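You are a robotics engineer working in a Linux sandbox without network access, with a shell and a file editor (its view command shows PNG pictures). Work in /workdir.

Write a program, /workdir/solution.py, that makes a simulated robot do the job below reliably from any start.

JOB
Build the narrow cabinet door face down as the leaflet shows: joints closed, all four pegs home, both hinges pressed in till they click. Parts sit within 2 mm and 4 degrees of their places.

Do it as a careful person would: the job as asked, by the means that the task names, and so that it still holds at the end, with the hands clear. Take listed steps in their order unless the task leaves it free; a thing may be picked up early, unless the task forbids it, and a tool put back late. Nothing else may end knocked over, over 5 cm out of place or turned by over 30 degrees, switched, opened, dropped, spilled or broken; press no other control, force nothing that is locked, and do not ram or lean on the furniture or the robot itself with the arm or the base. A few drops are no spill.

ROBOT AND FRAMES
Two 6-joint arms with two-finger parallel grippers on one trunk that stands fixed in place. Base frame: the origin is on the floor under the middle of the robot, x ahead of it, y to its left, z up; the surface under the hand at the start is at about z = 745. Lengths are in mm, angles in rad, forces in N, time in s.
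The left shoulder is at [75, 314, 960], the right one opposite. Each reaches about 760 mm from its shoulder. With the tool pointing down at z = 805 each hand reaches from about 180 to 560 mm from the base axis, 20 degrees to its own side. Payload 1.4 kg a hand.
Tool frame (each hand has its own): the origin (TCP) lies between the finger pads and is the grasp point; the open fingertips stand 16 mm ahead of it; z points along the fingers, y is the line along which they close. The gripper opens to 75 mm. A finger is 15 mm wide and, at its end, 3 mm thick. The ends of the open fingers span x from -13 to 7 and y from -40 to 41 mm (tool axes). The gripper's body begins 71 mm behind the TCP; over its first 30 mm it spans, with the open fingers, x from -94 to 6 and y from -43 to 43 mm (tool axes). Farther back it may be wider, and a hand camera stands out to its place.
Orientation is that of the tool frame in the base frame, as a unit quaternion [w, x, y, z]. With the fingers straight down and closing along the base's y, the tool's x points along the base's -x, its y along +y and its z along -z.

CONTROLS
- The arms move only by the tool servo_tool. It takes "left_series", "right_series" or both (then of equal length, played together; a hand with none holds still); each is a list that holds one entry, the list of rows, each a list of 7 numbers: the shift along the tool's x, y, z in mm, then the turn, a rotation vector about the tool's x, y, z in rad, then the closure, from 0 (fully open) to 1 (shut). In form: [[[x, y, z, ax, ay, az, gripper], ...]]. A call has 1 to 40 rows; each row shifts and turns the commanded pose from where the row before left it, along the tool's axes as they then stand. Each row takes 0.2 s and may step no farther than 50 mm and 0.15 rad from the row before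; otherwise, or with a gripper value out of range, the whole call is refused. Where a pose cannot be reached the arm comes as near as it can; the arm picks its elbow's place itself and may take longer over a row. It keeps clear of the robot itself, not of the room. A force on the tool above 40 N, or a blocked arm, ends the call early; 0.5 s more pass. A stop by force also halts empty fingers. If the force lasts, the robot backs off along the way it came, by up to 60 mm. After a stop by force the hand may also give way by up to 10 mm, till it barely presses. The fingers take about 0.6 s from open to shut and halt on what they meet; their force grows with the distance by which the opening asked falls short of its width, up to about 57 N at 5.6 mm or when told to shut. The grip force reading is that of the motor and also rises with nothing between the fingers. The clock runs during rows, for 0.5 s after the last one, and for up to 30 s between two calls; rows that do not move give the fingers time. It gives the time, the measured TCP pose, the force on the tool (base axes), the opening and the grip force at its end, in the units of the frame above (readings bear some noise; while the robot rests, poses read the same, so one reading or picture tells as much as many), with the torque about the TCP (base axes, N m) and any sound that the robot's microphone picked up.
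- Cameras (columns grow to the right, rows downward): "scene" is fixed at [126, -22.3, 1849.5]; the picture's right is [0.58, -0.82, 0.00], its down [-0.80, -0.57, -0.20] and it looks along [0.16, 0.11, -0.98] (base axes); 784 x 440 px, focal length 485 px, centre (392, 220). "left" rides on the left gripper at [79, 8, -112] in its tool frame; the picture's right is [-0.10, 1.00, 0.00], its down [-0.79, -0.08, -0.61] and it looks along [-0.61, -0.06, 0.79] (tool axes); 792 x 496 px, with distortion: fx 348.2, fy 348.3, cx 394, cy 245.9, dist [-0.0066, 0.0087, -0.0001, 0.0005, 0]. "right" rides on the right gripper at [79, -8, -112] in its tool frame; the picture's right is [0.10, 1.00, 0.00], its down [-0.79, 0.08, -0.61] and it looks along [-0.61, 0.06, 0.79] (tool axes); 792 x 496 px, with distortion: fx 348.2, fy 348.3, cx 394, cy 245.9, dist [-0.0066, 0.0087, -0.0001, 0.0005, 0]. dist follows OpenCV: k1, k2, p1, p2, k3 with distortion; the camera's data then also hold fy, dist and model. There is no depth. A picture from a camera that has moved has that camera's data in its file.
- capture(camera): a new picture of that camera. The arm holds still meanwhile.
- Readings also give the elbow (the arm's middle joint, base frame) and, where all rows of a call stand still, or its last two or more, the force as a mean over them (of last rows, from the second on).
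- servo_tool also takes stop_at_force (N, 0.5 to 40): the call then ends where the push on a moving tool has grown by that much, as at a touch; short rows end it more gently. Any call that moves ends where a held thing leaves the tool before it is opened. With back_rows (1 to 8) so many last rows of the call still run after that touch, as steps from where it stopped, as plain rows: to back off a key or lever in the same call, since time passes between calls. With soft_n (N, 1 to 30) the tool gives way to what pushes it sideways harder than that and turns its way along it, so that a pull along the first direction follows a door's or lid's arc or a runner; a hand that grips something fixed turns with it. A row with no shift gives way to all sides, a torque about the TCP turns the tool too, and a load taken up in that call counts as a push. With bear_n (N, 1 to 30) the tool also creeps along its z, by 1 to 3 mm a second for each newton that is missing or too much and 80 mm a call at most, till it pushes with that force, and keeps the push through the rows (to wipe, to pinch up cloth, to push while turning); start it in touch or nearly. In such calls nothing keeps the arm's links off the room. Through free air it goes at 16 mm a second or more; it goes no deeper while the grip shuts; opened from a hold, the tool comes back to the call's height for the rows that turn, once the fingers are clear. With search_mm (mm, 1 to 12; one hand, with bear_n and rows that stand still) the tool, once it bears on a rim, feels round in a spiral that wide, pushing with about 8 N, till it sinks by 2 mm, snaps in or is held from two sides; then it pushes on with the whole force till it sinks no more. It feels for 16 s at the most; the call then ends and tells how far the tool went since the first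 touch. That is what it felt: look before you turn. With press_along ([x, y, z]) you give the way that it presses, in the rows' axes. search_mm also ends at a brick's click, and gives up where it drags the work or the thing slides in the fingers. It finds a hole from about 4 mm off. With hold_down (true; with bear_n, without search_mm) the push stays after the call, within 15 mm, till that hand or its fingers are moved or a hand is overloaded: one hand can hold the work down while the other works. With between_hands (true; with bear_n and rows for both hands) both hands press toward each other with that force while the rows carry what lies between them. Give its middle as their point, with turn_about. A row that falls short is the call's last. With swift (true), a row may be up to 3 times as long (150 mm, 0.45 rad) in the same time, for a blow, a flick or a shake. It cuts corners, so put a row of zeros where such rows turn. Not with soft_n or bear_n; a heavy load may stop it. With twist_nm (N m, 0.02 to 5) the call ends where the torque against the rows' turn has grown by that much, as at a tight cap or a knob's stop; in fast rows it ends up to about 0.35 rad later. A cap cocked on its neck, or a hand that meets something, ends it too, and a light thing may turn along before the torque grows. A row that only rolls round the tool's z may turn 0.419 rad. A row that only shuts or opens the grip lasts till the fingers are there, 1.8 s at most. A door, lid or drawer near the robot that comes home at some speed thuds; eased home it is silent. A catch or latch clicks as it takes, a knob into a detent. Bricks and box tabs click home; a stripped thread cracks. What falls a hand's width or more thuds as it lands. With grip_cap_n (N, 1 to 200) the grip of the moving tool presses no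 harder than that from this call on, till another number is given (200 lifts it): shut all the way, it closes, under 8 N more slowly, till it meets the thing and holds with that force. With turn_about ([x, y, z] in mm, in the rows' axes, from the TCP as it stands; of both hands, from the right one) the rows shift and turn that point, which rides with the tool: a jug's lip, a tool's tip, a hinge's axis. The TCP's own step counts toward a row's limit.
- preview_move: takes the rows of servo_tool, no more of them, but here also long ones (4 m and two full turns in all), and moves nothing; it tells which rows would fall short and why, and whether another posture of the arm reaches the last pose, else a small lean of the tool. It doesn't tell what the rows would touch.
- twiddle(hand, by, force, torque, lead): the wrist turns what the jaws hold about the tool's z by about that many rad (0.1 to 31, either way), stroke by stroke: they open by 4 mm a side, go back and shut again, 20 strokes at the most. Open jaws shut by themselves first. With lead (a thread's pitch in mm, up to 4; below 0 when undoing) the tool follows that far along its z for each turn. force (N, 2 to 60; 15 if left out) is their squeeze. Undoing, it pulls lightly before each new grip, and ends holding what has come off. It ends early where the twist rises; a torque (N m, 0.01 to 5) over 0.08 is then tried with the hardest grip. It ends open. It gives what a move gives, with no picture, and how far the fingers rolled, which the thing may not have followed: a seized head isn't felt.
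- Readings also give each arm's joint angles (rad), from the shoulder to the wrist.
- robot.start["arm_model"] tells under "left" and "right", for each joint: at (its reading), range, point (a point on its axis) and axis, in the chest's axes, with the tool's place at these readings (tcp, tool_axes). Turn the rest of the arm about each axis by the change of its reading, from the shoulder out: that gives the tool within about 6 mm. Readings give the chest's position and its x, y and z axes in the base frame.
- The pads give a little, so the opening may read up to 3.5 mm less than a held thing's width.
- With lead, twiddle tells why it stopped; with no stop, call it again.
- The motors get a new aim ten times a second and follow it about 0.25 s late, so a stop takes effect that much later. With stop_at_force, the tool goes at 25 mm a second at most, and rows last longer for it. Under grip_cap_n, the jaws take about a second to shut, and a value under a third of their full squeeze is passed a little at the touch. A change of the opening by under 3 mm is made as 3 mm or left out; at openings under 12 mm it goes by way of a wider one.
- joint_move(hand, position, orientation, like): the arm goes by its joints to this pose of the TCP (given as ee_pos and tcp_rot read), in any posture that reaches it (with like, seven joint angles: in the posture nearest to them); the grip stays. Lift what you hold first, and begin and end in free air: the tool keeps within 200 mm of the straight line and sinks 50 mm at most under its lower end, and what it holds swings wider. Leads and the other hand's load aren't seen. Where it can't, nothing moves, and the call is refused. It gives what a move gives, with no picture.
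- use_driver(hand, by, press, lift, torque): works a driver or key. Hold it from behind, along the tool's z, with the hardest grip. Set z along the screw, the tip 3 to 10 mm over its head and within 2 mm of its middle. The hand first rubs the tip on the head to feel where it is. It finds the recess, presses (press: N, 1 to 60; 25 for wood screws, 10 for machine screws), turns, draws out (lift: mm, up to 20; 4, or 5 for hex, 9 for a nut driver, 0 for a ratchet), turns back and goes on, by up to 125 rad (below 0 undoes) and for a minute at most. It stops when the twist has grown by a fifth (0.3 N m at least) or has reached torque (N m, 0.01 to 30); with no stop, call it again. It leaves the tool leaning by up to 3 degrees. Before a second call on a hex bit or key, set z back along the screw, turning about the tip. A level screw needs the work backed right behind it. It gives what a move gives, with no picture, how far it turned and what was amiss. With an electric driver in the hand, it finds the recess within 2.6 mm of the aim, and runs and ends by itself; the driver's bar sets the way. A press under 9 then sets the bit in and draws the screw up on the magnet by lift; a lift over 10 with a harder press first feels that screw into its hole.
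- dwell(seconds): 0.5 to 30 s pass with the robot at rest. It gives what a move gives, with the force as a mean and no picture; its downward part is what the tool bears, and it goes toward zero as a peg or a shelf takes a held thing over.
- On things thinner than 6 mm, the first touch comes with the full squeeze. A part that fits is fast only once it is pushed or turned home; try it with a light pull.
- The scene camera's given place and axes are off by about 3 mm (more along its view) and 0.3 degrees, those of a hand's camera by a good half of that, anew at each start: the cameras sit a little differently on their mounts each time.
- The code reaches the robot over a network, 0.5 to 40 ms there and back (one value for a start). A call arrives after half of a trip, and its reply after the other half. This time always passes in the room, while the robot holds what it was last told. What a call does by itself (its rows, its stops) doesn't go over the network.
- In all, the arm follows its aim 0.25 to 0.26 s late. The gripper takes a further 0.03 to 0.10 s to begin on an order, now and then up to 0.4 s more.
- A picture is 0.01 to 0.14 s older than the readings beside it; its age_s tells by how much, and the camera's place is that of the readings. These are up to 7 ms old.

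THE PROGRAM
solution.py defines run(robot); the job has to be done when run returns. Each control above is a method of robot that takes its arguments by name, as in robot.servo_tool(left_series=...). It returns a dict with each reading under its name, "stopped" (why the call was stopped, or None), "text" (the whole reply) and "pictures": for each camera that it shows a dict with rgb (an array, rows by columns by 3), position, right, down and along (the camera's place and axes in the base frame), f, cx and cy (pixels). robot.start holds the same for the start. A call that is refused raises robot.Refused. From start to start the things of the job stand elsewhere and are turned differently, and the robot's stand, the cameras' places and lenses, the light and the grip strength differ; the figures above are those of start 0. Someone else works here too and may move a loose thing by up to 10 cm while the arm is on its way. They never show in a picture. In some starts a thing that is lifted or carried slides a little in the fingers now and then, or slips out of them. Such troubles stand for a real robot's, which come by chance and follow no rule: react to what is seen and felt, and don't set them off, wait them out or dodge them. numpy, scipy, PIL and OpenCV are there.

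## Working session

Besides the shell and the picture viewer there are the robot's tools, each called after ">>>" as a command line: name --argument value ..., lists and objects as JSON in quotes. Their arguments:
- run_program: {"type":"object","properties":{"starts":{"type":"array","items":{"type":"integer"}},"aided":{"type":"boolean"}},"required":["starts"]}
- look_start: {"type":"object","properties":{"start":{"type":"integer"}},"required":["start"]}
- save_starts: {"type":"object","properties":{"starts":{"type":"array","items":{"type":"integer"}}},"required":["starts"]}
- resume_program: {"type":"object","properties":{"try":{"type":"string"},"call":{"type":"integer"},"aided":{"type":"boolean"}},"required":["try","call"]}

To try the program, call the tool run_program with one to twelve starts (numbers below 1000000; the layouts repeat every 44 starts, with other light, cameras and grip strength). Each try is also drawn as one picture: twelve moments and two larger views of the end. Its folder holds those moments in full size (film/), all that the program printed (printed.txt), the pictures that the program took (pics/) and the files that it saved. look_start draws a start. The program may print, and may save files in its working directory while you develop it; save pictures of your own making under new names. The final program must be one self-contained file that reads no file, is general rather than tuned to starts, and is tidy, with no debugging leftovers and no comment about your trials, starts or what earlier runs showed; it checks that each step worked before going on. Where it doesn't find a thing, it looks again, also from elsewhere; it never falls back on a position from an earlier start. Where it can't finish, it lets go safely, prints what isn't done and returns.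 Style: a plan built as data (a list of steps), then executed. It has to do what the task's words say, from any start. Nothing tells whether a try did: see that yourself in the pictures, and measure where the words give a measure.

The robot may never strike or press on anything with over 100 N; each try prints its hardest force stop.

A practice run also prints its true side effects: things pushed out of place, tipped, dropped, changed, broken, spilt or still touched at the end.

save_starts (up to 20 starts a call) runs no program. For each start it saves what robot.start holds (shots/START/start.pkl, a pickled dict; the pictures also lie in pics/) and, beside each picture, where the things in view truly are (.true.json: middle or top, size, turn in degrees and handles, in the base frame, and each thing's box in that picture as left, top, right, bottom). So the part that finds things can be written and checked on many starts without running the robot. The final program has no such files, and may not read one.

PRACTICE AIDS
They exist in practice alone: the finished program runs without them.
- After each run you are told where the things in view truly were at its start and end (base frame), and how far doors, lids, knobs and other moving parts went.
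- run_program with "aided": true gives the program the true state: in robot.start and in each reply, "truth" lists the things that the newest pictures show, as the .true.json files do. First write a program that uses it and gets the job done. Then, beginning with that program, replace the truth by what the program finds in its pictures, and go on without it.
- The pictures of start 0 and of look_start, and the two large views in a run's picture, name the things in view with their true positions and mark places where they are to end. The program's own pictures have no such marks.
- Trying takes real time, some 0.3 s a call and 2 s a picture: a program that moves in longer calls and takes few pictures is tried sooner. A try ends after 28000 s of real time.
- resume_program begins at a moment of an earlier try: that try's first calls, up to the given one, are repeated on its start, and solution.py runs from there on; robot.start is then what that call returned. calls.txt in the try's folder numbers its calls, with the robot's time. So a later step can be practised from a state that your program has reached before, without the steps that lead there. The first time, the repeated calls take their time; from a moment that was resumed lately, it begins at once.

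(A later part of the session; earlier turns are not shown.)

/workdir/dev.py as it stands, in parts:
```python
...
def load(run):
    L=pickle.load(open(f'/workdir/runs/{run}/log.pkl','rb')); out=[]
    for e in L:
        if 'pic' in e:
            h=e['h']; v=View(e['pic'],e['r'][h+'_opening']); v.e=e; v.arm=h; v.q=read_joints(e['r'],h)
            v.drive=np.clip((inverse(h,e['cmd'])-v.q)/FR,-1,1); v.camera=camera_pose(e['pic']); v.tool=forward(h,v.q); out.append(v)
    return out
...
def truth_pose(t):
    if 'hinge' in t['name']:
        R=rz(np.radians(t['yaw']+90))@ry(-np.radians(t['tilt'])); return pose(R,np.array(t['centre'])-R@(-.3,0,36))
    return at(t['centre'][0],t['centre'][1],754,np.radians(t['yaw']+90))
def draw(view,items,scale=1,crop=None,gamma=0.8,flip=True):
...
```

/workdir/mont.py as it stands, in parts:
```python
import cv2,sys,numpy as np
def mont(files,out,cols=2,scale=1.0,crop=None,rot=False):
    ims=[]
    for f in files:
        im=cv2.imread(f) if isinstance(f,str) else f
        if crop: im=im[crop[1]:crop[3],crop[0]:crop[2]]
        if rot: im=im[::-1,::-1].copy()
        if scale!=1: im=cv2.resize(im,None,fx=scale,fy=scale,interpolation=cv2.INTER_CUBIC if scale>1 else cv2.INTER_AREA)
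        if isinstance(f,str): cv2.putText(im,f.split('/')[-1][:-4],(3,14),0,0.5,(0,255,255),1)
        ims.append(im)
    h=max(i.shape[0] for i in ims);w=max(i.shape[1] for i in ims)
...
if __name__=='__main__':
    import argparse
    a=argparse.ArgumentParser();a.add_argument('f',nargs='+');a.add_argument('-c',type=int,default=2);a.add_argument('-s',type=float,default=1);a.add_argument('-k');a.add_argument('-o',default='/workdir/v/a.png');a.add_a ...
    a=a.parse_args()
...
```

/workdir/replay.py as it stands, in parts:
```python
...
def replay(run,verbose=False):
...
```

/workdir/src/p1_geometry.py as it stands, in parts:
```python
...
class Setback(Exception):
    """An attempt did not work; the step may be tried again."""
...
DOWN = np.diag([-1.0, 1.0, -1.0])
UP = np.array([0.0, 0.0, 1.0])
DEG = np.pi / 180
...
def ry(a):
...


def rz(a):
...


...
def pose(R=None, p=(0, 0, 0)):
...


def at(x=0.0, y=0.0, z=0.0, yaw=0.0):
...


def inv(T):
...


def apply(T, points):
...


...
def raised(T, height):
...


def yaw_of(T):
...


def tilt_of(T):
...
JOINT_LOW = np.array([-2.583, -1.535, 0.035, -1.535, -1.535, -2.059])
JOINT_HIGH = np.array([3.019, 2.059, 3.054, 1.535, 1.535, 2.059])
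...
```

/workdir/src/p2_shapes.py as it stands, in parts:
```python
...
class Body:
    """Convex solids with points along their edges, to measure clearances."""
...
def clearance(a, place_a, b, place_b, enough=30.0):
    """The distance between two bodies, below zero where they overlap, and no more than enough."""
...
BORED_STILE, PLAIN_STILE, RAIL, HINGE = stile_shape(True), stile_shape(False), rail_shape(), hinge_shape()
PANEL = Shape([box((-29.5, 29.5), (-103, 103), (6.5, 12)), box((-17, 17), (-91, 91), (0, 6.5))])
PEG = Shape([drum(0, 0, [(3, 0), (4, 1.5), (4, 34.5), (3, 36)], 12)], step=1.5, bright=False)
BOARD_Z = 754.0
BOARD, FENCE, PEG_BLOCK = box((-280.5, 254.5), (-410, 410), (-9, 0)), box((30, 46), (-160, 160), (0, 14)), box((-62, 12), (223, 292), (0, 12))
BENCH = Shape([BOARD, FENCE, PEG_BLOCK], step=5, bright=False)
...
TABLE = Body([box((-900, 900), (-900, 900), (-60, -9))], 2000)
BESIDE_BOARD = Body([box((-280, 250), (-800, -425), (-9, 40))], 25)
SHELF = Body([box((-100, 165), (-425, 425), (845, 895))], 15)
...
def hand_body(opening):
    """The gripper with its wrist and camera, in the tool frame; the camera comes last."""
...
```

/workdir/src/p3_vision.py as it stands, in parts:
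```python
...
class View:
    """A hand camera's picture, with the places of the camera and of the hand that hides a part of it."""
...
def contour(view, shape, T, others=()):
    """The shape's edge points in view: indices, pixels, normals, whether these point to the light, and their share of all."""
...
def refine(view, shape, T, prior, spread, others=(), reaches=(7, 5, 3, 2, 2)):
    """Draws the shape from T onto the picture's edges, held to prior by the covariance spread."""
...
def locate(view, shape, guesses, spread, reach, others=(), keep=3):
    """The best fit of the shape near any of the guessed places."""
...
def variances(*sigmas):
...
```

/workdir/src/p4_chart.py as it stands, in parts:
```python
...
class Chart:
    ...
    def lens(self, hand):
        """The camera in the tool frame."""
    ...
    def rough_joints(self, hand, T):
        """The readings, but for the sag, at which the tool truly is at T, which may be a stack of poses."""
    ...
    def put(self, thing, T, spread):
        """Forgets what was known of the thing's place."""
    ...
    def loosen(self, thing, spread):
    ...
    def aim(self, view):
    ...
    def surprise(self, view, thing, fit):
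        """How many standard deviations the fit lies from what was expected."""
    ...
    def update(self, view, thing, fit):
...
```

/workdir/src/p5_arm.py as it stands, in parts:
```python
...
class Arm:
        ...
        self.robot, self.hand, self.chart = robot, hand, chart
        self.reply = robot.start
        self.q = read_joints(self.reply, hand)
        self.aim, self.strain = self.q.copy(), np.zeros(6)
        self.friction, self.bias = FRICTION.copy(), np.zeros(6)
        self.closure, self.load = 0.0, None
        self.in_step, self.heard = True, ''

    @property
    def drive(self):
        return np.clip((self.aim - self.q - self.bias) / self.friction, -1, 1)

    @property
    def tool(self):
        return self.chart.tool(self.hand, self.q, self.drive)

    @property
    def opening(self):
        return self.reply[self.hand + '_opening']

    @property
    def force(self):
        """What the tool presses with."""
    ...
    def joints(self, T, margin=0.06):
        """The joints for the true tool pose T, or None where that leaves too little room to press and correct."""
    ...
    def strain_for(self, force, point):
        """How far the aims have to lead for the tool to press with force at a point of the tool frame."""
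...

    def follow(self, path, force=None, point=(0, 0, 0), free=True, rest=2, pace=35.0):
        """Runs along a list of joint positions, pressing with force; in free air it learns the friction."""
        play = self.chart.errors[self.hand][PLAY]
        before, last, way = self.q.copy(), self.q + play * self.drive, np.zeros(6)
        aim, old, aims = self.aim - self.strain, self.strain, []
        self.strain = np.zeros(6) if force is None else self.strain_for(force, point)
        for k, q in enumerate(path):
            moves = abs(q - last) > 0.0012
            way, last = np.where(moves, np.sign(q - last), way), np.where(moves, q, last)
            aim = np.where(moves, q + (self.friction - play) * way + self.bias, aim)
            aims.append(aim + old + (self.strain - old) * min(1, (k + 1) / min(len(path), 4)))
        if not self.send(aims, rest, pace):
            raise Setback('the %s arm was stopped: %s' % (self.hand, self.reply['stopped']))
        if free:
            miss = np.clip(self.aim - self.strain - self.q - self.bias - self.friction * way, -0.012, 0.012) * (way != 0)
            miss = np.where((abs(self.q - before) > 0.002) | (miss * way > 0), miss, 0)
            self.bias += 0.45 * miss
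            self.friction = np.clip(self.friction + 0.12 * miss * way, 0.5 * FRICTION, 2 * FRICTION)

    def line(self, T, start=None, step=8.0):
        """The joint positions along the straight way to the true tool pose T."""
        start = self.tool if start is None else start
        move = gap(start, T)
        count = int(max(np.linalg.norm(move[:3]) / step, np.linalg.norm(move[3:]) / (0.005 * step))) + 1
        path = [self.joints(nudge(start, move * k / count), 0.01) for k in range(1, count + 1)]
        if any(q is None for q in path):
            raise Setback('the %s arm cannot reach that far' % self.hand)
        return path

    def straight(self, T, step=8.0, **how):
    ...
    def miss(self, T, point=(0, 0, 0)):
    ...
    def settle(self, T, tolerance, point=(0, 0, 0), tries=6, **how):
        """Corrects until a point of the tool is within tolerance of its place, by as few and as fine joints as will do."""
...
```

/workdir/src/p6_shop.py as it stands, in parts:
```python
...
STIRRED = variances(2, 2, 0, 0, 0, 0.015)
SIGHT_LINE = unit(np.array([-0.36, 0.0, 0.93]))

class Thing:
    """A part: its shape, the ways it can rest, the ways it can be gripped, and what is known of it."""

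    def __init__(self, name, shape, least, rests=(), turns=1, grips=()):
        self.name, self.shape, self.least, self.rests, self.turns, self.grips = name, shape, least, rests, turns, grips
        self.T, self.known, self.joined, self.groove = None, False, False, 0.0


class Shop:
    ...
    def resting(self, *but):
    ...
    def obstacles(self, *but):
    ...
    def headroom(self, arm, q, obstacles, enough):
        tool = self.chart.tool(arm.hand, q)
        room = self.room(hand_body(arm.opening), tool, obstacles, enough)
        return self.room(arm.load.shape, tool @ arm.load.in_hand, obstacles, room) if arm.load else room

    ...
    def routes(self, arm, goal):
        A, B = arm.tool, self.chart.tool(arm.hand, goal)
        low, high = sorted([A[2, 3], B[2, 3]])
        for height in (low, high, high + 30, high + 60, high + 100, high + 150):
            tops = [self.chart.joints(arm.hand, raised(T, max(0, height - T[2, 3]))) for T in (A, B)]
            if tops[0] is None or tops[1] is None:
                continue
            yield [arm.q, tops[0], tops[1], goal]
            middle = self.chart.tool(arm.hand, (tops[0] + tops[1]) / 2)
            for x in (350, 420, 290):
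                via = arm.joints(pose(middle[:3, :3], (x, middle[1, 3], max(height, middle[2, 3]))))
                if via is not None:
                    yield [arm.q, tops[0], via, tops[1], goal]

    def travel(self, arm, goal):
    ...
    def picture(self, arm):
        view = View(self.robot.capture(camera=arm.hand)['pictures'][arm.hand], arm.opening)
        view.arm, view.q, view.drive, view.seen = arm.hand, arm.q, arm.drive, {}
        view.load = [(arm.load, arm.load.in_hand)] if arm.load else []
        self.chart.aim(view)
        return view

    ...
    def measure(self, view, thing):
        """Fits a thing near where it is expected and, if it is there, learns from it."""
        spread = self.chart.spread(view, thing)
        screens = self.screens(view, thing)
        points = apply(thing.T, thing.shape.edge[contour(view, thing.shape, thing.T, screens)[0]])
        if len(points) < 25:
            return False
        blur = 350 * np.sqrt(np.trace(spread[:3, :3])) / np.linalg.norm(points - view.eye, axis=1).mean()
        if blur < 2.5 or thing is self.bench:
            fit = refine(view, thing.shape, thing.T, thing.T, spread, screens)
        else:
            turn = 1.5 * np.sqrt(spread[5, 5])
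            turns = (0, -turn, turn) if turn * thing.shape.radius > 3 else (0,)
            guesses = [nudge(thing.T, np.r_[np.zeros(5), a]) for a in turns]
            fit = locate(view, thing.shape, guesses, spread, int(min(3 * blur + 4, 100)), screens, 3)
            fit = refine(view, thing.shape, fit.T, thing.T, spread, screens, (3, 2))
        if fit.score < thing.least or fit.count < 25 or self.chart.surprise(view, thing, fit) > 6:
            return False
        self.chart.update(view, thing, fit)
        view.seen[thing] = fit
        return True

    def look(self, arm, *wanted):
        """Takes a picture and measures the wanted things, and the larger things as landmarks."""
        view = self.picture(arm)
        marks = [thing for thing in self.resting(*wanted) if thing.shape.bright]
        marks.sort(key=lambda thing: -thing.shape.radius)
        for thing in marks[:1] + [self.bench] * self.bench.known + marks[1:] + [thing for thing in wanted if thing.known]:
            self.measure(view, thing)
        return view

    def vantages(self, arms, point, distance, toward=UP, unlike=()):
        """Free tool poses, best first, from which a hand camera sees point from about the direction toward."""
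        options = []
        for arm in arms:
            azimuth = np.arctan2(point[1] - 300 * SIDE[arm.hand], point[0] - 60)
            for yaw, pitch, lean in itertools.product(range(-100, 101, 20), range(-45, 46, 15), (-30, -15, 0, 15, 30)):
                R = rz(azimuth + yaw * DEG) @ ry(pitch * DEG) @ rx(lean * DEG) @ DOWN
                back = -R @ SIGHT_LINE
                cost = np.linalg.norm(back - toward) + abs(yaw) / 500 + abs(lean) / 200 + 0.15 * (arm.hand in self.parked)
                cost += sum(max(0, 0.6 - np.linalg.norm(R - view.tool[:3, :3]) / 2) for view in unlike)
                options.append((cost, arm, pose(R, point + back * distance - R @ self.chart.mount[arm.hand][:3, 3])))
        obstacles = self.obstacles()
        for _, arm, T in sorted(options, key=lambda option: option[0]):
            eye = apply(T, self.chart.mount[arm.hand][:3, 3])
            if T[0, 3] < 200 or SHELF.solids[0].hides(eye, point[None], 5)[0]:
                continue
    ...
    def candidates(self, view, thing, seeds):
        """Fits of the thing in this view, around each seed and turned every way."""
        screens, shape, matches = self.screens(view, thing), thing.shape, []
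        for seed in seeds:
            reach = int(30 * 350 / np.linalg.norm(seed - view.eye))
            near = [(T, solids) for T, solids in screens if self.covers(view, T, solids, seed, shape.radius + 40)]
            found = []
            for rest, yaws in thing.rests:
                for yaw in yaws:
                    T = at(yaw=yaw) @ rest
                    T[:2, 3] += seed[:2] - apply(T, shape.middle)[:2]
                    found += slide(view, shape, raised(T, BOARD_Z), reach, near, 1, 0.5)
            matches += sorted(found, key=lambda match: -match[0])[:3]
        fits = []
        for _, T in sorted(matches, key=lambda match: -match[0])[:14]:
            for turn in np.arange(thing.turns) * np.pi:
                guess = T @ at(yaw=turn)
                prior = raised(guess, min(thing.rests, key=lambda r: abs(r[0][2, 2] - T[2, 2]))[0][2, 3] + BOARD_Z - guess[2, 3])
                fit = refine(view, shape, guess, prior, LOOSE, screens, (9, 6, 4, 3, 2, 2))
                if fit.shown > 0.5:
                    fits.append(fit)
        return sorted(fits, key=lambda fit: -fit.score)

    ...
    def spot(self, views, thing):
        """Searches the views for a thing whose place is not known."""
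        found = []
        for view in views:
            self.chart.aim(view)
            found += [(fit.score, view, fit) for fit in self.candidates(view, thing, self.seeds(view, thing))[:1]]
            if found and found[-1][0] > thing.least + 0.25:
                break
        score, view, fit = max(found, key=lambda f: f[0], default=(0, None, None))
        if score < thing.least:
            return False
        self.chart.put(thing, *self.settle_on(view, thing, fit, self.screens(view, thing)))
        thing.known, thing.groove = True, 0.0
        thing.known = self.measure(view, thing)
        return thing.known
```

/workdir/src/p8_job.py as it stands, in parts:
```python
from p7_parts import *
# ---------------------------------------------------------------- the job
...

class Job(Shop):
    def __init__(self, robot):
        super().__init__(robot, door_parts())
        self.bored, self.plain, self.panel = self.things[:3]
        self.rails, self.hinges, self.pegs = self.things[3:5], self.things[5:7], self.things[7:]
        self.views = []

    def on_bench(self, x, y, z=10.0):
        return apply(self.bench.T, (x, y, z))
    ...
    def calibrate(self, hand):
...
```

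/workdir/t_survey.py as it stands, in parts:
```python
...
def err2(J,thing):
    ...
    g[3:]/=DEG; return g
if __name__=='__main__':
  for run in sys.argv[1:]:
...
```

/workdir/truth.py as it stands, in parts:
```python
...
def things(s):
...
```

```bash
cd /workdir && python3 - <<'EOF'
def sub(f,a,b):
    s=open(f).read(); assert a in s,(f,a[:50]); open(f,'w').write(s.replace(a,b,1))
f='src/p5_arm.py'
sub(f,'''    @property
    def opening(self):''','''    @property
    def hold(self):
        """The load in the tool frame."""
        return self.chart.lens(self.hand) @ self.load.in_lens

    @property
    def opening(self):''')
sub(f,'''        self.strain = np.zeros(6) if force is None else self.strain_for(force, point)
''','''        self.strain = self.strain_for(force, point) + (self.strain_for(UP * self.load.weight, self.hold[:3, 3]) if self.load else 0)
''')
sub(f,'def follow(self, path, force=None,','def follow(self, path, force=(0, 0, 0),')
f='src/p6_shop.py'
sub(f,'tool @ arm.load.in_hand,','tool @ arm.hold,')
sub(f,"view.load = [(arm.load, arm.load.in_hand)] if arm.load else []","view.load = [(arm.load, arm.hold)] if arm.load else []")
sub(f,'''    def __init__(self, name, shape, least, rests=(), turns=1, grips=()):
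        self.name, self.shape, self.least, self.rests, self.turns, self.grips = name, shape, least, rests, turns, grips
        self.T, self.known, self.joined, self.groove = None, False, False, 0.0
''','''    def __init__(self, name, shape, least, weight=0.0, rests=(), turns=1, grips=()):
        self.name, self.shape, self.least, self.weight = name, shape, least, weight
        self.rests, self.turns, self.grips = rests, turns, grips
        self.T, self.known, self.missed, self.joined, self.groove = None, False, False, False, 0.0
        self.in_lens, self.slack = None, None


class Place:
    """A pose in a thing's frame, which follows whatever is learnt of that thing."""

    def __init__(self, base, offset):
        self.base, self.offset = base, offset

    @property
    def T(self):
        return self.base.T @ self.offset

    def moved(self, x=0.0, y=0.0, z=0.0):
        return Place(self.base, at(x, y, z) @ self.offset)
''')
sub(f,'''            tops = [self.chart.joints(arm.hand, raised(T, max(0, height - T[2, 3]))) for T in (A, B)]
''','''            tops = [self.chart.joints(arm.hand, raised(T, max(0, height - T[2, 3]))) for T in (A, B)]
''')
sub(f,'''        points = apply(thing.T, thing.shape.edge[contour(view, thing.shape, thing.T, screens)[0]])
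        if len(points) < 25:
            return False
        blur = 350 * np.sqrt(np.trace(spread[:3, :3])) / np.linalg.norm(points - view.eye, axis=1).mean()
''','''        index, _, _, _, shown = contour(view, thing.shape, thing.T, screens)
        if len(index) < 25:
            return False
        distance = np.linalg.norm(apply(thing.T, thing.shape.edge[index]) - view.eye, axis=1).mean()
        blur = 350 * np.sqrt(np.trace(spread[:3, :3])) / distance
''')
sub(f,'''self.chart.surprise(view, thing, fit) > 6:
            return False
        self.chart.update(view, thing, fit)
        view.seen[thing] = fit
        return True
''','''self.chart.surprise(view, thing, fit) > 6:
            thing.missed |= shown > 0.4 and distance < 400
            return False
        self.chart.update(view, thing, fit)
        view.seen[thing], thing.missed = fit, False
        return True

    def measure_load(self, view, arm):
        """Fits the load in the hand, where it was or where it has slid to."""
        load, T = arm.load, view.camera @ arm.load.in_lens
        turn = np.kron(np.eye(2), view.tool[:3, :3])
        options = []
        for slack, reach, doubt in ((load.slack + CREEP, 0, 0.0), (load.slack + SLIP, 24, 0.07)):
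            spread, screens = turn @ slack @ turn.T, self.screens(view, load)
            if reach:
                guesses = [view.tool @ pose(ry(a)) @ inv(view.tool) @ T for a in (0, -0.12, 0.12, -0.25, 0.25)]
                fit = refine(view, load.shape, locate(view, load.shape, guesses, spread, reach, screens, 4).T, T, spread, screens, (3, 2))
            else:
                fit = refine(view, load.shape, T, T, spread, screens, (4, 3, 2))
            options.append((fit.score - doubt, fit, spread))
            if fit.score > 0.85:
                break
        _, fit, spread = max(options, key=lambda option: option[0])
        if fit.score < load.least:
            return False
        load.in_lens, view.seen[load] = inv(view.camera) @ fit.T, fit
        load.slack = turn.T @ np.linalg.inv(np.linalg.inv(spread) + 0.3 * fit.info) @ turn
        view.load = [(load, arm.hold)]
        return True
''')
sub(f,'''        marks = [thing for thing in self.resting(*wanted) if thing.shape.bright]
''','''        if arm.load:
            self.measure_load(view, arm)
        marks = [thing for thing in self.resting(*wanted) if thing.shape is not PEG]
''')
sub(f,'''SIGHT_LINE =''','''CREEP = variances(0.1, 0.05, 0.1, 0.001, 0.003, 0.001)
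SLIP = variances(4, 0.3, 4, 0.01, 0.15, 0.01)
SIGHT_LINE =''')
sub(f,'''                if fit.shown > 0.5:
                    fits.append(fit)
''','''                if fit.shown > 0.5 and self.room(shape, fit.T, solid, 1) > -5:
                    fits.append(fit)
''')
sub(f,'''        fits = []
        for _, T in sorted(matches''','''        fits, solid = [], [(T, body) for T, body in self.obstacles(thing) if body is not BESIDE_BOARD]
        for _, T in sorted(matches''')
sub(f,'''        for view in views:
            self.chart.aim(view)
            found += [(fit.score, view, fit) for fit in self.candidates(view, thing, self.seeds(view, thing))[:1]]
''','''        for view in views:
            self.chart.aim(view)
        for seeds, view in sorted([(self.seeds(view, thing), view) for view in views], key=lambda pair: -len(pair[0])):
            found += [(fit.score, view, fit) for fit in self.candidates(view, thing, seeds)[:1]]
''')
EOF
cat > src/p7_parts.py <<'EOF'
from p6_shop import *
# ---------------------------------------------------------------- the parts and how they are gripped

FINGERTIP = np.array([3.5, 0.0, 16.0])
FINGER_AXIS = np.array([0.37, 0.0, 0.93])


class Grip:
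    """A tool pose in a part's frame, with the part's width between the fingers."""

    def __init__(self, yaw, pitch, centre, depth, width, cost):
        R = rz(yaw) @ ry(pitch) @ DOWN
        self.T = pose(R, np.array(centre) + R @ (depth * FINGER_AXIS - FINGERTIP))
        self.width, self.cost = width, cost


def flat_grips(yaw, width, height, shifts):
    """Grips from above on a part that lies on the board, with the fingertips just over the board."""
    grips = []
    for flip, pitch, shift in itertools.product((0, np.pi), np.arange(-40, 41, 10) * DEG, shifts):
        depth = (height - 3.0 - 3.5 * abs(np.sin(pitch))) / -(ry(pitch) @ DOWN @ FINGER_AXIS)[2]
        grips.append(Grip(yaw + flip, pitch, rz(yaw) @ (shift, 0, height), depth, width, (pitch / 0.6) ** 2 + (shift / 30) ** 2))
    return grips


def hinge_grips():
    grips = [Grip(flip, pitch * DEG, (1, 0, height), depth, 16, (11 - depth) / 10)
             for flip in (0, np.pi) for pitch in range(-150, 151, 10) for height, depth in ((58, 11), (50, 5), (42, 6.5))]
    return [grip for grip in grips if clearance(hand_body(20), grip.T, HINGE, np.eye(4)) > 1.5]


def peg_grips():
    return [Grip(yaw * DEG, pitch * DEG, (0, 0, 30.5), 7, 8, (pitch / 35) ** 2)
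            for yaw in range(0, 360, 15) for pitch in range(-60, 61, 10)]


def door_parts():
    def around(span, step):
        return np.arange(0, span, step) * DEG

    level = np.eye(4)
    stile = flat_grips(np.pi / 2, 52, 10, (0, -20, 20, -40, 40))
    hinge, hinge_rests = hinge_grips(), [(level, around(360, 30)), (pose(ry(-105 * DEG), (0, 0, 21)), around(360, 15))]
    peg, peg_rests = peg_grips(), [(level, [0]), (pose(ry(np.pi / 2), (0, 0, 4)), around(180, 15))]
    parts = [Thing('bored stile', BORED_STILE, 0.55, 1.5, [(level, around(180, 4))], 2, stile),
             Thing('plain stile', PLAIN_STILE, 0.45, 1.6, [(level, around(180, 4))], 2, stile),
             Thing('panel', PANEL, 0.55, 0.6, [(level, around(180, 5))], 1, flat_grips(np.pi / 2, 59, 9, (0, -20, 20)))]
    parts += [Thing('rail', RAIL, 0.5, 0.3, [(level, around(180, 12))], 2, flat_grips(0, 52, 10, (0,))) for _ in range(2)]
    parts += [Thing('hinge', HINGE, 0.4, 0.6, hinge_rests, 1, hinge) for _ in range(2)]
    return parts + [Thing('peg', PEG, 0.4, 0.0, peg_rests, 1, peg) for _ in range(4)]
EOF
cat > src/p8_hands.py <<'EOF'
from p7_parts import *
# ---------------------------------------------------------------- picking up, carrying and setting down

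SNUG, WIDE = 9, 22
CAREFUL = (0.7, 0.7, 0.7, 0.012, 0.012, 0.012)
GRASPED = variances(0.7, 0.7, 0.3, 0.004, 0.004, 0.008)
RELEASED = variances(1, 1, 0, 0, 0, 0.015)
SPARE_SPOTS = list(itertools.product((-90, -130, -170, -210), range(-300, 301, 60)))


class Hands(Shop):
    """Chooses grips and arms, and moves things from place to place, by way of spare spots where one grip won't do."""

    # ---- choosing

    def rough_costs(self, thing, places):
        """For each place, arm and grip: how awkward that is for the joints."""
        tools = np.array(places)[:, None] @ np.array([grip.T for grip in thing.grips])
        lowest = (tools[..., 2, :3] @ hand_body(0).corners.T).min(-1) + tools[..., 2, 3]
        floor = np.array([min(BOARD_Z, apply(T, thing.shape.corners)[:, 2].min()) for T in places])
        costs = []
        for arm in self.arms:
            q = np.array([self.chart.rough_joints(arm.hand, at(z=z) @ tools) for z in (0, 45)])
            room = np.nan_to_num(np.minimum(q - np.maximum(JOINT_LOW, (-9, -9, 0.45, -9, -9, -9)), JOINT_HIGH - q), nan=-1).min(0)
            cost = 2 * np.exp(-room / 0.15).sum(-1) + [grip.cost for grip in thing.grips]
            costs.append(np.where((room.min(-1) > 0.09) & (lowest > floor[:, None] + 0.5), cost, np.inf))
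        return np.concatenate(costs, 1)

    def crowding(self, thing, T, grip, spare=SNUG):
        """How near the open hand comes to other things on its way down to this grip, as a cost."""
        body, tool = hand_body(min(75, grip.width + spare)), T @ grip.T
        if self.room(body, tool, [(self.bench.T, GROUND)], 2) < 0.5:
            return np.inf
        others = [(place, FITTINGS if other is BENCH else other) for place, other in self.obstacles(thing) if other is not TABLE]
        room = min(self.room(body, raised(tool, z), others, 12) for z in (0, 15, 35))
        return np.inf if room < 1.0 else 2 * (1 - room / 12) ** 2

    def spare_places(self, thing):
        """Where the thing may be let go on the board, each with the place in which it then comes to rest."""
        places = []
        for (rest, _), (x, y), yaw in itertools.product(thing.rests, SPARE_SPOTS, np.arange(0, 360, 30) * DEG):
            if thing.shape is PEG and (yaw or tilt_of(rest)):
                continue
            T = at(yaw=yaw) @ rest
            T[:2, 3] += (x, y) - apply(T, thing.shape.middle)[:2]
            if BOARD.distance(apply(T, thing.shape.corners) * (1, 1, 0) - (0, 0, 4.5)).max() < (15 if thing.shape.radius > 90 else -4):
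                places.append((T, T))
                if thing.shape is HINGE and not tilt_of(rest):
                    places.append((T @ at(x=-16) @ pose(ry(-15 * DEG)) @ at(x=16), T))
        return places

    def is_free(self, thing, T, room=12):
        others = [(place, FITTINGS if other is BENCH else other) for place, other in self.obstacles(thing) if other is not TABLE]
        return self.room(thing.shape, T, others, room) >= room

    def choose(self, thing, goals):
        """The first move of the easiest way to any goal: arm, grip, and the goal or else a spare place.

        A goal is a list of places that the thing has to pass in one grip.
        """
        spare, count = self.spare_places(thing), len(thing.grips)
        drops = [self.bench.T @ drop for drop, _ in spare]
        rests = [self.bench.T @ rest for _, rest in spare]
        tables = {'start': ([[thing.T]], self.rough_costs(thing, [thing.T])),
                  'goal': ([[place.T for place in goal] for goal in goals],
                           np.array([self.rough_costs(thing, [place.T for place in goal]).max(0) for goal in goals])),
                  'drop': ([[T] for T in drops], self.rough_costs(thing, drops)),
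                  'rest': ([[T] for T in rests], self.rough_costs(thing, rests))}
        start, goal, drop, rest = (costs for _, costs in tables.values())
        checked = set()
        for _ in range(1500):
            held, links = [start[0]], []
            for _ in range(3):
                down = held[-1] + drop
                up = down.min(1)[:, None] + 4 + rest
                held.append(up.min(0))
                links.append((up.argmin(0), down.argmin(1)))
            totals = np.array(held)[:, None] + goal
            hops, g, k = np.unravel_index(totals.argmin(), totals.shape)
            if np.isinf(totals.min()):
                break
            way = [('goal', g, k)]
            for spots, grips in links[:hops][::-1]:
                way += [('rest', spots[k], k), ('drop', spots[k], grips[spots[k]])]
                k = grips[spots[k]]
            way.append(('start', 0, k))
            fresh = [entry for entry in way if entry not in checked]
            if not fresh:
                target = goals[g] if not hops else [Place(self.bench, T) for T in spare[way[-2][1]]]
                return self.arms[k // count], thing.grips[k % count], target, not hops
            for table, row, k in fresh:
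                checked.add((table, row, k))
                places, costs = tables[table]
                if table == 'drop' and not self.is_free(thing, places[row][0]):
                    costs[row] = np.inf
                    continue
                cost = max(self.crowding(thing, T, thing.grips[k % count]) for T in places[row])
                for twin in (k % count, k % count + count):
                    costs[row, twin] += cost
                    checked.add((table, row, twin))
        raise Setback('no grip takes the %s to its place' % thing.name)

    # ---- handling

    def lift_for(self, thing, tool):
        """How far the hand has to rise for its fingertips to be over the thing."""
        return apply(thing.T, thing.shape.corners)[:, 2].max() - apply(tool, FINGERTIP)[2]

    def reach(self, arm, T):
        q = arm.joints(T, 0.02)
        if q is None:
            raise Setback('the %s arm cannot reach that far' % arm.hand)
        self.travel(arm, q)

    def take(self, arm, thing, grip):
        spare = WIDE if self.crowding(thing, thing.T, grip, WIDE) < 1.2 else SNUG
        lift = self.lift_for(thing, thing.T @ grip.T)
        self.open(arm, grip.width + spare)
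        self.reach(arm, raised(thing.T @ grip.T, lift + 22))
        for height in (lift + 5, 0):
            if thing not in self.look(arm, thing).seen:
                thing.missed = True
                raise Setback('the %s is not where it was' % thing.name)
            arm.straight(raised(thing.T @ grip.T, height))
        if not arm.settle(thing.T @ grip.T, (1.2, 1.2, 0.8, 0.015, 0.015, 0.015), FINGERTIP) and \
                np.linalg.norm(arm.miss(thing.T @ grip.T, FINGERTIP)[:3]) > 3.5:
            raise Setback('the fingers do not get down to the %s' % thing.name)
        arm.grip(0)
        self.chart.loosen(thing, RELEASED)
        if not -5 < arm.opening - grip.width < 2.5:
            raise Setback('the fingers did not close on the %s' % thing.name)
        view = self.look(arm, thing)
        arm.load, thing.in_lens, thing.slack = thing, inv(view.camera) @ thing.T, GRASPED
        thing.joined = False
        arm.straight(raised(arm.tool, 24))
        self.check_load(arm)

    def open(self, arm, opening):
        if abs(arm.opening - min(opening, 75)) > 3:
            arm.grip(opening)

    def check_load(self, arm, *wanted):
        view = self.look(arm, *wanted)
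        if arm.opening < arm.load.grips[0].width - 5.5 or arm.load not in view.seen:
            raise Setback('the %s is not safe in the hand' % arm.load.name)
        return view

    def tool_for(self, arm, place):
        return place.T @ inv(arm.hold)

    def steer(self, arm, place, point, tolerance, looks=3):
        """Brings a point of the load to its place, and looks again until the pictures agree."""
        for _ in range(looks):
            arm.settle(self.tool_for(arm, place), tolerance, apply(arm.hold, point))
            self.check_load(arm)
            if (abs(arm.miss(self.tool_for(arm, place), apply(arm.hold, point))) < 1.3 * np.array(tolerance)).all():
                return True
        return False

    def lower(self, arm, place, height=20):
        """Carries the load over its place and down to just above it."""
        self.reach(arm, self.tool_for(arm, place.moved(z=height)))
        self.check_load(arm)
        arm.straight(self.tool_for(arm, place.moved(z=3)))

    def let_go(self, arm, rest=None, spare=WIDE):
        """Opens the hand and lifts it clear; rest is where the load will settle, if not where it is."""
        thing, T = arm.load, arm.tool @ arm.hold
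        self.chart.put(thing, T if rest is None else rest, variances(2, 2, 0.1, 0.001, 0.001, 0.03))
        thing.T[2, 3] = thing.T[2, 3] if thing.joined else BOARD_Z + (0 if tilt_of(thing.T) < 0.5 else 21 if thing.shape is HINGE else 4)
        arm.load = None
        arm.grip(arm.opening + spare + 2)
        arm.straight(raised(arm.tool, self.lift_for(thing, arm.tool) + 15), free=False)
        return thing in self.look(arm, thing).seen

    def set_down(self, arm, drop, rest):
        thing = arm.load
        self.lower(arm, drop)
        arm.settle(self.tool_for(arm, drop.moved(z=2)), (2, 2, 1, 0.015, 0.015, 0.03), arm.hold[:3, 3])
        arm.straight(self.tool_for(arm, drop.moved(z=-0.5)), free=False)
        if not self.let_go(arm, rest.T, SNUG):
            thing.missed = True
            raise Setback('the %s did not stay where it was put' % thing.name)

    def fetch(self, thing, goals):
        """Gets the thing into a hand that can take it along one of the goals; returns the arm and that goal."""
        for _ in range(5):
            arm, grip, target, final = self.choose(thing, goals)
            self.take(arm, thing, grip)
            if final:
                return arm, target
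            self.set_down(arm, *target)
        raise Setback('the %s keeps coming to lie wrong' % thing.name)
EOF
python3 - <<'EOF'
def sub(f,a,b):
    s=open(f).read(); assert a in s,(f,a[:50]); open(f,'w').write(s.replace(a,b,1))
sub('/workdir/src/p2_shapes.py','BESIDE_BOARD =','GROUND, FITTINGS = Body([BOARD] + TABLE.solids, 2000), Body([FENCE, PEG_BLOCK])\nBESIDE_BOARD =')
s=open('/workdir/src/p8_job.py').read().replace('from p7_parts','from p8_hands').replace('class Job(Shop)','class Job(Hands)')
open('/workdir/src/p9_job.py','w').write(s)
import os; os.remove('/workdir/src/p8_job.py')
sub('/workdir/replay.py','p8_job','p9_job')
EOF
cat > t_plan.py <<'EOF'
from t_survey import *
for run in sys.argv[1:]:
    J=replay(run); print(run)
    for th in [J.panel,*J.rails,J.plain,*J.hinges]:
        t=time.process_time(); ok=J.spot(J.views,th)
        sc=[v.seen[th].score for v in J.views if th in v.seen]
        print('  %-12s'%th.name,ok,np.round(sc,2),err2(J,th) if ok else '', '%.1fs'%(time.process_time()-t))
    for th,goals in ((J.rails[0],[[Place(J.bored,at(x,124)) for x in(-86,-50)]]),(J.plain,[[Place(J.bored,at(x,0,0,np.pi)) for x in(-135,-115)]]),(J.hinges[0],[[Place(J.bored,at(3.5,62,z)) for z in(20,7)]]),(J.hinges[1],[[Place(J.bored,at(3.5,-62,z)) for z in(20,7)]])):
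        if not th.known: continue
        t=time.process_time()
        try: a,g,tg,fin=J.choose(th,goals); print('   plan',th.name,a.hand,fin,tg[0].offset[:3,3],'tilt %.0f yaw %.0f'%(tilt_of(tg[0].offset)/DEG,yaw_of(tg[0].offset)/DEG),'%.1fs'%(time.process_time()-t))
        except Setback as e: print('   ',e,time.process_time()-t)
EOF
(python3 t_plan.py 011_start0 012_start25 012_start3 012_start36 > /tmp/a.txt 2>&1 &  python3 t_plan.py 012_start20 012_start9 012_start40 012_start30 >/tmp/b.txt 2>&1; wait); cat /tmp/a.txt /tmp/b.txt
```

```text
011_start0
  panel        True [0.96] [ 1.46  0.27 -0.01  0.   -0.01  0.09] 6.0s
  rail         True [0.81] [ 0.2   0.27 -0.01 -0.   -0.    0.52] 3.0s
  rail         True [0.77] [ 0.85 -0.    0.02 -0.01 -0.   -0.01] 11.7s
  plain stile  True [0.76] [ 0.88 -0.48 -0.    0.   -0.    0.09] 4.3s
  hinge        True [0.58] [0.3  0.4  1.46 0.19 3.94 0.56] 17.7s
  hinge        True [0.45] [ 0.17  0.91  0.01  0.   -0.    0.29] 17.3s
   plan rail left True [-86. 124.   0.] tilt 0 yaw 0 0.1s
   plan plain stile left False [-130.  240.    0.] tilt 0 yaw -0 0.2s
    no grip takes the hinge to its place 1.4805399880000039
   plan hinge left False [-90.36 -59.79   4.14] tilt 15 yaw -30 1.5s
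012_start25
  panel        True [0.78] [ 1.1   0.53  0.02 -0.   -0.01 -0.3 ] 3.5s
  rail         True [0.78] [-0.47  0.27  0.11 -0.02 -0.   -0.02] 2.6s
  rail         True [0.81] [-1.08  0.92  0.09 -0.02  0.   -0.08] 2.7s
  plain stile  True [0.94] [-0.51 -0.16 -0.06 -0.01  0.    0.02] 4.6s
  hinge        True [0.64] [-1.58  0.48 -3.25  0.84  2.67 -1.05] 18.6s
  hinge        True [0.65] [ 0.96 -0.47  1.29  1.95 -1.06 -1.75] 17.9s
   plan rail left True [-86. 124.   0.] tilt 0 yaw 0 0.1s
   plan plain stile left True [-135.    0.    0.] tilt 0 yaw 180 0.2s
   plan hinge left False [-210.     94.74   21.  ] tilt 105 yaw 90 1.7s
   plan hinge left False [-130.   -120.42    4.14] tilt 15 yaw 90 1.4s
012_start3
  panel        True [0.82] [ 2.53  0.81  0.   -0.   -0.01  0.04] 6.0s
  rail         True [0.82] [ 1.54  0.23  0.07 -0.02 -0.    0.21] 12.6s
  rail         True [0.73] [ 0.02  0.32  0.08 -0.02 -0.    0.07] 12.3s
  plain stile  True [0.85] [ 0.31 -0.45 -0.1  -0.02 -0.   -0.03] 4.0s
  hinge        True [0.74] [ 2.82  1.11  0.91 -0.99 10.62 -1.4 ] 9.1s
  hinge        True [0.7] [217.05 -66.08 -19.25  70.01 -73.36  69.  ] 15.5s
   plan rail right False [-210.  -60.    0.] tilt 0 yaw -30 0.1s
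   plan plain stile left False [-210.  240.    0.] tilt 0 yaw -0 0.2s
   plan hinge left False [-187.37  -29.91   21.  ] tilt 105 yaw 120 2.8s
    no grip takes the hinge to its place 1.4101249609999797
012_start36
  panel        True [0.98] [-0.34  0.27 -0.01  0.   -0.01 -0.05] 3.1s
  rail         True [0.82] [-0.59 -0.41  0.01  0.   -0.    0.26] 11.0s
  rail         True [0.76] [-0.68 -0.36  0.07 -0.01  0.    0.44] 10.0s
  plain stile  True [0.94] [-2.25  0.93  3.54  2.3   0.27  0.01] 4.4s
  hinge        True [0.76] [-2.03  0.23 -0.08  1.57 -4.47  0.18] 5.5s
  hinge        True [0.55] [-2.43  1.46  2.57 -0.66  3.52 -0.4 ] 12.5s
   plan rail right False [-210.  -60.    0.] tilt 0 yaw -60 0.1s
   plan plain stile left False [-130.   60.    0.] tilt 0 yaw 150 0.2s
   plan hinge left False [-90.   -60.42   4.14] tilt 15 yaw 90 1.4s
   plan hinge left False [-90.42  60.     4.14] tilt 15 yaw -0 1.3s
012_start20
  panel        True [0.86] [ 1.64  1.58  2.65 -0.17 -0.66 -0.12] 3.3s
  rail         True [0.83] [ 2.83 -1.25  3.82 -5.31  0.45  0.08] 12.9s
  rail         True [0.7] [ 1.55 -2.09  0.02 -0.   -0.    0.32] 12.4s
  plain stile  True [0.92] [-3.95  1.98  2.61  4.1  -0.26  0.54] 8.3s
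  hinge        True [0.72] [-2.24 -0.91  0.71 -3.2   1.9   1.67] 7.0s
  hinge        True [0.7] [-1.88 -0.82  2.65 -1.54 -0.46  0.03] 7.0s
   plan rail right False [-210.    0.    0.] tilt 0 yaw -0 0.1s
   plan plain stile left False [-170.   60.    0.] tilt 0 yaw 30 0.3s
   plan hinge left False [-170.     -0.42    4.14] tilt 15 yaw 90 1.5s
   plan hinge left False [-170.     -0.42    4.14] tilt 15 yaw 90 1.4s
012_start9
  panel        True [0.88] [ 2.01 -0.91 -0.01 -0.   -0.01 -0.03] 3.6s
  rail         True [0.75] [ 2.29 -1.07  0.03 -0.01 -0.01  0.45] 6.6s
  rail         True [0.74] [ 0.26 -1.07  0.03 -0.01 -0.    0.89] 9.8s
  plain stile  True [0.81] [-4.56 -0.54  5.26  1.64  1.12  0.11] 4.5s
  hinge        True [0.65] [-3.1  -1.89  1.45 -0.58  1.73  2.06] 9.8s
  hinge        True [0.61] [-1.86 -1.65  0.63  2.83 -5.12  4.52] 9.8s
   plan rail left True [-86. 124.   0.] tilt 0 yaw 0 0.1s
   plan plain stile left True [-135.    0.    0.] tilt 0 yaw 180 0.2s
   plan hinge left False [-90.    -0.42   4.14] tilt 15 yaw 90 1.5s
    no grip takes the hinge to its place 1.3881820860000005
012_start40
  panel        True [0.95] [-0.87  0.59  0.03 -0.01 -0.01 -0.19] 3.1s
  rail         True [0.78] [-0.85  0.44 -0.   -0.01 -0.    0.15] 2.6s
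  rail         True [0.8] [-0.19  0.1   0.09 -0.02 -0.   -0.19] 10.7s
  plain stile  True [0.83] [-0.99 -0.01  0.58  1.38 -0.02 -0.42] 4.1s
  hinge        True [0.74] [-1.56  0.25 -2.66 -1.51 -4.41  1.01] 7.4s
  hinge        True [0.66] [-0.34  0.15  2.82  1.93 -1.2   0.96] 15.5s
   plan rail left True [-86. 124.   0.] tilt 0 yaw 0 0.1s
   plan plain stile left True [-135.    0.    0.] tilt 0 yaw 180 0.1s
   plan hinge left False [-130.    -60.42    4.14] tilt 15 yaw 90 1.5s
    no grip takes the hinge to its place 1.3475936389999958
012_start30
  panel        True [0.86] [ 1.28  0.1   0.04 -0.01 -0.01 -0.08] 5.7s
  rail         True [0.78] [ 0.22  0.05 -0.01 -0.01 -0.01 -0.16] 8.3s
  rail         True [0.79] [-2.03  0.46  7.68 -6.46  3.73 -0.38] 9.4s
  plain stile  True [0.91] [-2.33 -0.39  4.31 -0.47  0.86  0.03] 4.6s
  hinge        True [0.51] [123.19 136.51  -1.69   0.26  -1.52 174.47] 10.0s
  hinge        True [0.55] [ 4.12  1.51 -1.59 -0.5   3.3  -0.84] 10.3s
   plan rail right False [-130. -120.    0.] tilt 0 yaw -30 0.2s
   plan plain stile left True [-135.    0.    0.] tilt 0 yaw 180 0.1s
    no grip takes the hinge to its place 1.4767989000000057
   plan hinge left False [-130.    -25.26   21.  ] tilt 105 yaw 90 3.3s
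```

```bash
cd /workdir && cat > devrun.py <<'EOF'
"""dev harness: logs calls and views, saves checkpoints"""
import sys,pickle,time,os,traceback,copyreg,io
sys.path.insert(0,'/workdir/src')
import numpy as np
np.set_printoptions(precision=2,suppress=True,linewidth=200)
import p9_job as M
from p9_job import *
from dev import truth_pose
class Tap:
    def __init__(self,robot):
        self.r=robot; self.start=robot.start; self.Refused=robot.Refused; self.n=0; self.truth=robot.start.get('truth'); self.log=[]; self.pic=None; self.all={}; self.time=0
    def __getattr__(self,name):
        if name.startswith('__'): raise AttributeError(name)
        f=getattr(self.r,name)
        def call(**k):
            r=f(**k); self.n+=1
            if name=='capture':
                self.truth=r.get('truth'); self.pic=r['pictures'][k['camera']]
            else:
                self.time=r.get('time',self.time); self.log.append((self.n,name,{a:b for a,b in r.items() if a not in('pictures','truth')}))
            return r
        return call
SHARED={k:v for k,v in vars(M).items() if isinstance(v,Body)}
class P(pickle.Pickler):
    def persistent_id(s,o):
        if isinstance(o,Tap): return 'tap'
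        if isinstance(o,Body):
            for k,v in SHARED.items():
                if v is o: return k
class U(pickle.Unpickler):
    def persistent_load(s,k): return s.tap if k=='tap' else SHARED[k]
STATE={}
def hook(J,tap):
    shots=STATE.setdefault('shots',[]); STATE['J']=J; STATE['tap']=tap
    pic,look=type(J).picture,type(J).look
    def picture(self,arm):
        v=pic(self,arm); p=dict(tap.pic); p['rgb']=cv2.imencode('.png',p['rgb'])[1]
        v.shot=dict(n=tap.n,pic=p,truth=tap.truth,arm=v.arm,q=v.q,drive=v.drive,opening=arm.opening,camera=v.camera,tool=v.tool,things=[],wanted=[]); shots.append(v.shot); return v
    def look_(self,arm,*w):
        before={t:t.T for t in self.things}
        v=look(self,arm,*w); self.chart.aim(v)
        v.shot.update(camera=v.camera,tool=v.tool,wanted=[self.things.index(t) for t in w],things=[(t.name,(v.camera@t.in_lens if t is arm.load else t.T),v.seen[t].score if t in v.seen else None,t is arm.load) for t in self.things+[self.bench] if t.known]); return v
    type(J).picture=picture; type(J).look=look_
def save(name):
    J,tap=STATE['J'],STATE['tap']; views=J.views; J.views=[]
    with open(name+'.ckpt','wb') as f: P(f).dump((J,tap.n))
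    J.views=views; note('ckpt',name,'call',tap.n)
def begin(robot,ckpt=None):
    tap=Tap(robot)
    if ckpt:
        u=U(open(ckpt,'rb')); u.tap=tap; J,tap.n=u.load()
        fresh=door_parts()
        for a,b in zip(J.things,fresh): a.grips,a.rests,a.least,a.weight=b.grips,b.rests,b.least,b.weight
    else: J=Job(tap)
    hook(J,tap); return J,tap
def end():
    tap=STATE['tap']
    pickle.dump(dict(shots=STATE['shots'],start=dict(tap.start),log=tap.log),open('log.pkl','wb'))
    open('notes.txt','w').write('\n'.join(NOTES)+'\n')
NOTES=[]
def note(*a):
    NOTES.append('[%d] '%STATE['tap'].n+' '.join(('%.2f'%x if isinstance(x,float) else str(x)) for x in a))
import builtins; builtins.note=note
def truths():
    out={}
    for s in STATE['shots']:
        for t in s['truth'] or []: out[(t['name'],tuple(t['centre']))]=t
    return list(out.values())
def cheat(J):
    T=truths(); A=J.bored.T@inv([truth_pose(t) for t in T if 'bored' in t['name']][0])
    for key,ths in (('plain',[J.plain]),('panel',[J.panel]),('rail',J.rails),('hinge',J.hinges)):
        for th,t in zip(ths,[t for t in T if key in t['name']]):
            J.chart.put(th,A@truth_pose(t),variances(2,2,2,.05,.05,.03) if key=='hinge' else variances(2,2,.1,.001,.001,.02)); th.known=True; th.groove=9
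def tell(*keys):
    tap=STATE['tap']; note('TRUTH',*['%s %s y%d t%d;'%(t['name'].split()[-2][:5]+t['name'].split()[-1][:3],[int(c) for c in t['centre']],t['yaw']+90,t['tilt']) for t in tap.truth or [] if any(k in t['name'] for k in keys)])
builtins.tell=tell
EOF
cat > show.py <<'EOF'
"""show.py run n1 n2 ... [-s scale] [-c cols] [-k crop] [-p plain]: overlays of logged views"""
import sys,pickle,argparse
sys.path.insert(0,'/workdir/src')
from p9_job import *
from dev import draw,mont
SH={'bored stile':BORED_STILE,'plain stile':PLAIN_STILE,'panel':PANEL,'rail':RAIL,'hinge':HINGE,'peg':PEG,'bench':BENCH}
def shots(run): return pickle.load(open(f'/workdir/runs/{run}/log.pkl','rb'))['shots']
def view_of(s):
    p=dict(s['pic']); p['rgb']=cv2.imdecode(p['rgb'],1) if p['rgb'].ndim<3 else p['rgb']
    v=View(p,s['opening']); v.camera,v.tool,v.arm,v.q,v.drive=s['camera'],s['tool'],s['arm'],s['q'],s['drive']; v.seen={}; v.load=[]; return v
if __name__=='__main__':
    a=argparse.ArgumentParser();a.add_argument('run');a.add_argument('n',nargs='*',type=int);a.add_argument('-c',type=int,default=2);a.add_argument('-s',type=float,default=1);a.add_argument('-k');a.add_argument('-p',action='store_true');a.add_argument('-l',nargs=2,type=int)
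    a=a.parse_args(); S=shots(a.run)
    if not a.n:
        for s in S:
            if not a.l or a.l[0]<=s['n']<=a.l[1]: print(s['n'],s['arm'][0],' '.join('%s%s:%s'%('*'*h,n[:3],'%.2f'%sc if sc else '-') for n,T,sc,h in s['things'] if sc or h))
    else:
        ims=[]
        for n in a.n:
            s=min(S,key=lambda s:abs(s['n']-n)); v=view_of(s)
            im=draw(v,[] if a.p else [(SH[nm],T,(255,200,0) if h else (0,255,0) if sc else (0,0,255)) for nm,T,sc,h in s['things'] if nm!='bench' or sc],a.s,[int(x) for x in a.k.split(',')] if a.k else None)
            cv2.putText(im,str(s['n']),(3,16),0,0.6,(0,255,255),2); ims.append(im)
        mont(ims,'/workdir/v/a.png',min(a.c,len(ims)))
EOF
cat >> src/p9_job.py <<'EOF'

    def shove(self, arm, place, way, most, point=(0, 0, 0), step=3.0, enough=0.4, extra=(0, 0, 0)):
        """Moves the tool along way to its place, pressing harder while it sticks; returns how far it stays short."""
        force = 0.0
        for _ in range(40):
            short = arm.miss(place(), point)[:3] @ way
            note('shove', short, force, arm.miss(place(), point) * (1, 1, 1, 1000, 1000, 1000), arm.force)
            if short < enough or force > most:
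                break
            ahead = min(step, short)
            arm.straight(at(*way * (ahead - short)) @ place(), force=way * force + extra, point=point, free=False, pace=6.0)
            gained = short - arm.miss(place(), point)[:3] @ way
            force = force * 1.3 + 1.0 if gained < 0.3 * ahead else force * 0.6 if gained > 1.3 * ahead else force
        return short

    def fit_rail(self, rail, side):
        seat = Place(self.bored, at(-50, 124 * side, 0, np.pi * (side < 0)))
        before = seat.moved(-33, -2.5 * side)
        arm, _ = self.fetch(rail, [[before, seat]])
        tip = (52 * side, 0, 9.5)
        self.lower(arm, before)
        self.steer(arm, before.moved(z=1.5), tip, (1.5, 0.7, 0.7, 0.012, 0.012, 0.01))
        tell('rail', 'bored')
        point = apply(arm.hold, tip)
        ahead, left = self.bored.T[:3, 0], self.bored.T[:3, 1]
        arm.straight(self.tool_for(arm, before.moved(z=-0.3)), free=False)
        self.shove(arm, lambda: self.tool_for(arm, seat.moved(-10, -2.5 * side, -0.3)), ahead, 5, point)
        self.chart.loosen(self.bored, STIRRED)
        self.check_load(arm)
        tell('rail', 'bored')
        depth = apply(inv(self.bored.T), (arm.tool @ arm.hold)[:3, 3])
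        note('depth', depth)
        self.shove(arm, lambda: self.tool_for(arm, seat.moved(depth[0] + 50, 1.0 * side, -0.3)), left * side, 1.5, point)
        self.chart.loosen(self.bored, STIRRED)
        self.check_load(arm)
        note('depth', apply(inv(self.bored.T), (arm.tool @ arm.hold)[:3, 3]))
        self.shove(arm, lambda: self.tool_for(arm, seat.moved(8, 0, -0.3)), ahead, 14, point)
        self.chart.loosen(self.bored, STIRRED)
        self.check_load(arm)
        tell('rail', 'bored')
        note('depth', apply(inv(self.bored.T), (arm.tool @ arm.hold)[:3, 3]))
        arm.straight(arm.tool, free=False)
        rail.joined = True
        self.let_go(arm)
        note('final', apply(inv(self.bored.T), rail.T[:3, 3]), yaw_of(inv(self.bored.T) @ rail.T) / DEG, 'stile', apply(inv(self.bench.T), self.bored.T[:3, 3]))
        tell('rail', 'bored')
EOF
cat > solution.py <<'EOF'
import sys; sys.path.insert(0,'/workdir')
from devrun import *
def run(robot):
    J,tap=begin(robot)
    try:
        for h in ('right','left'): J.calibrate(h)
        cheat(J); save('cal')
        rails=sorted(J.rails,key=lambda r:-r.T[1,3])
        J.fit_rail(rails[0],1); save('rail1')
        J.fit_rail(rails[1],-1); save('rail2')
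    except Exception: note(traceback.format_exc())
    finally: end()
EOF
```

```text
(no output)
```

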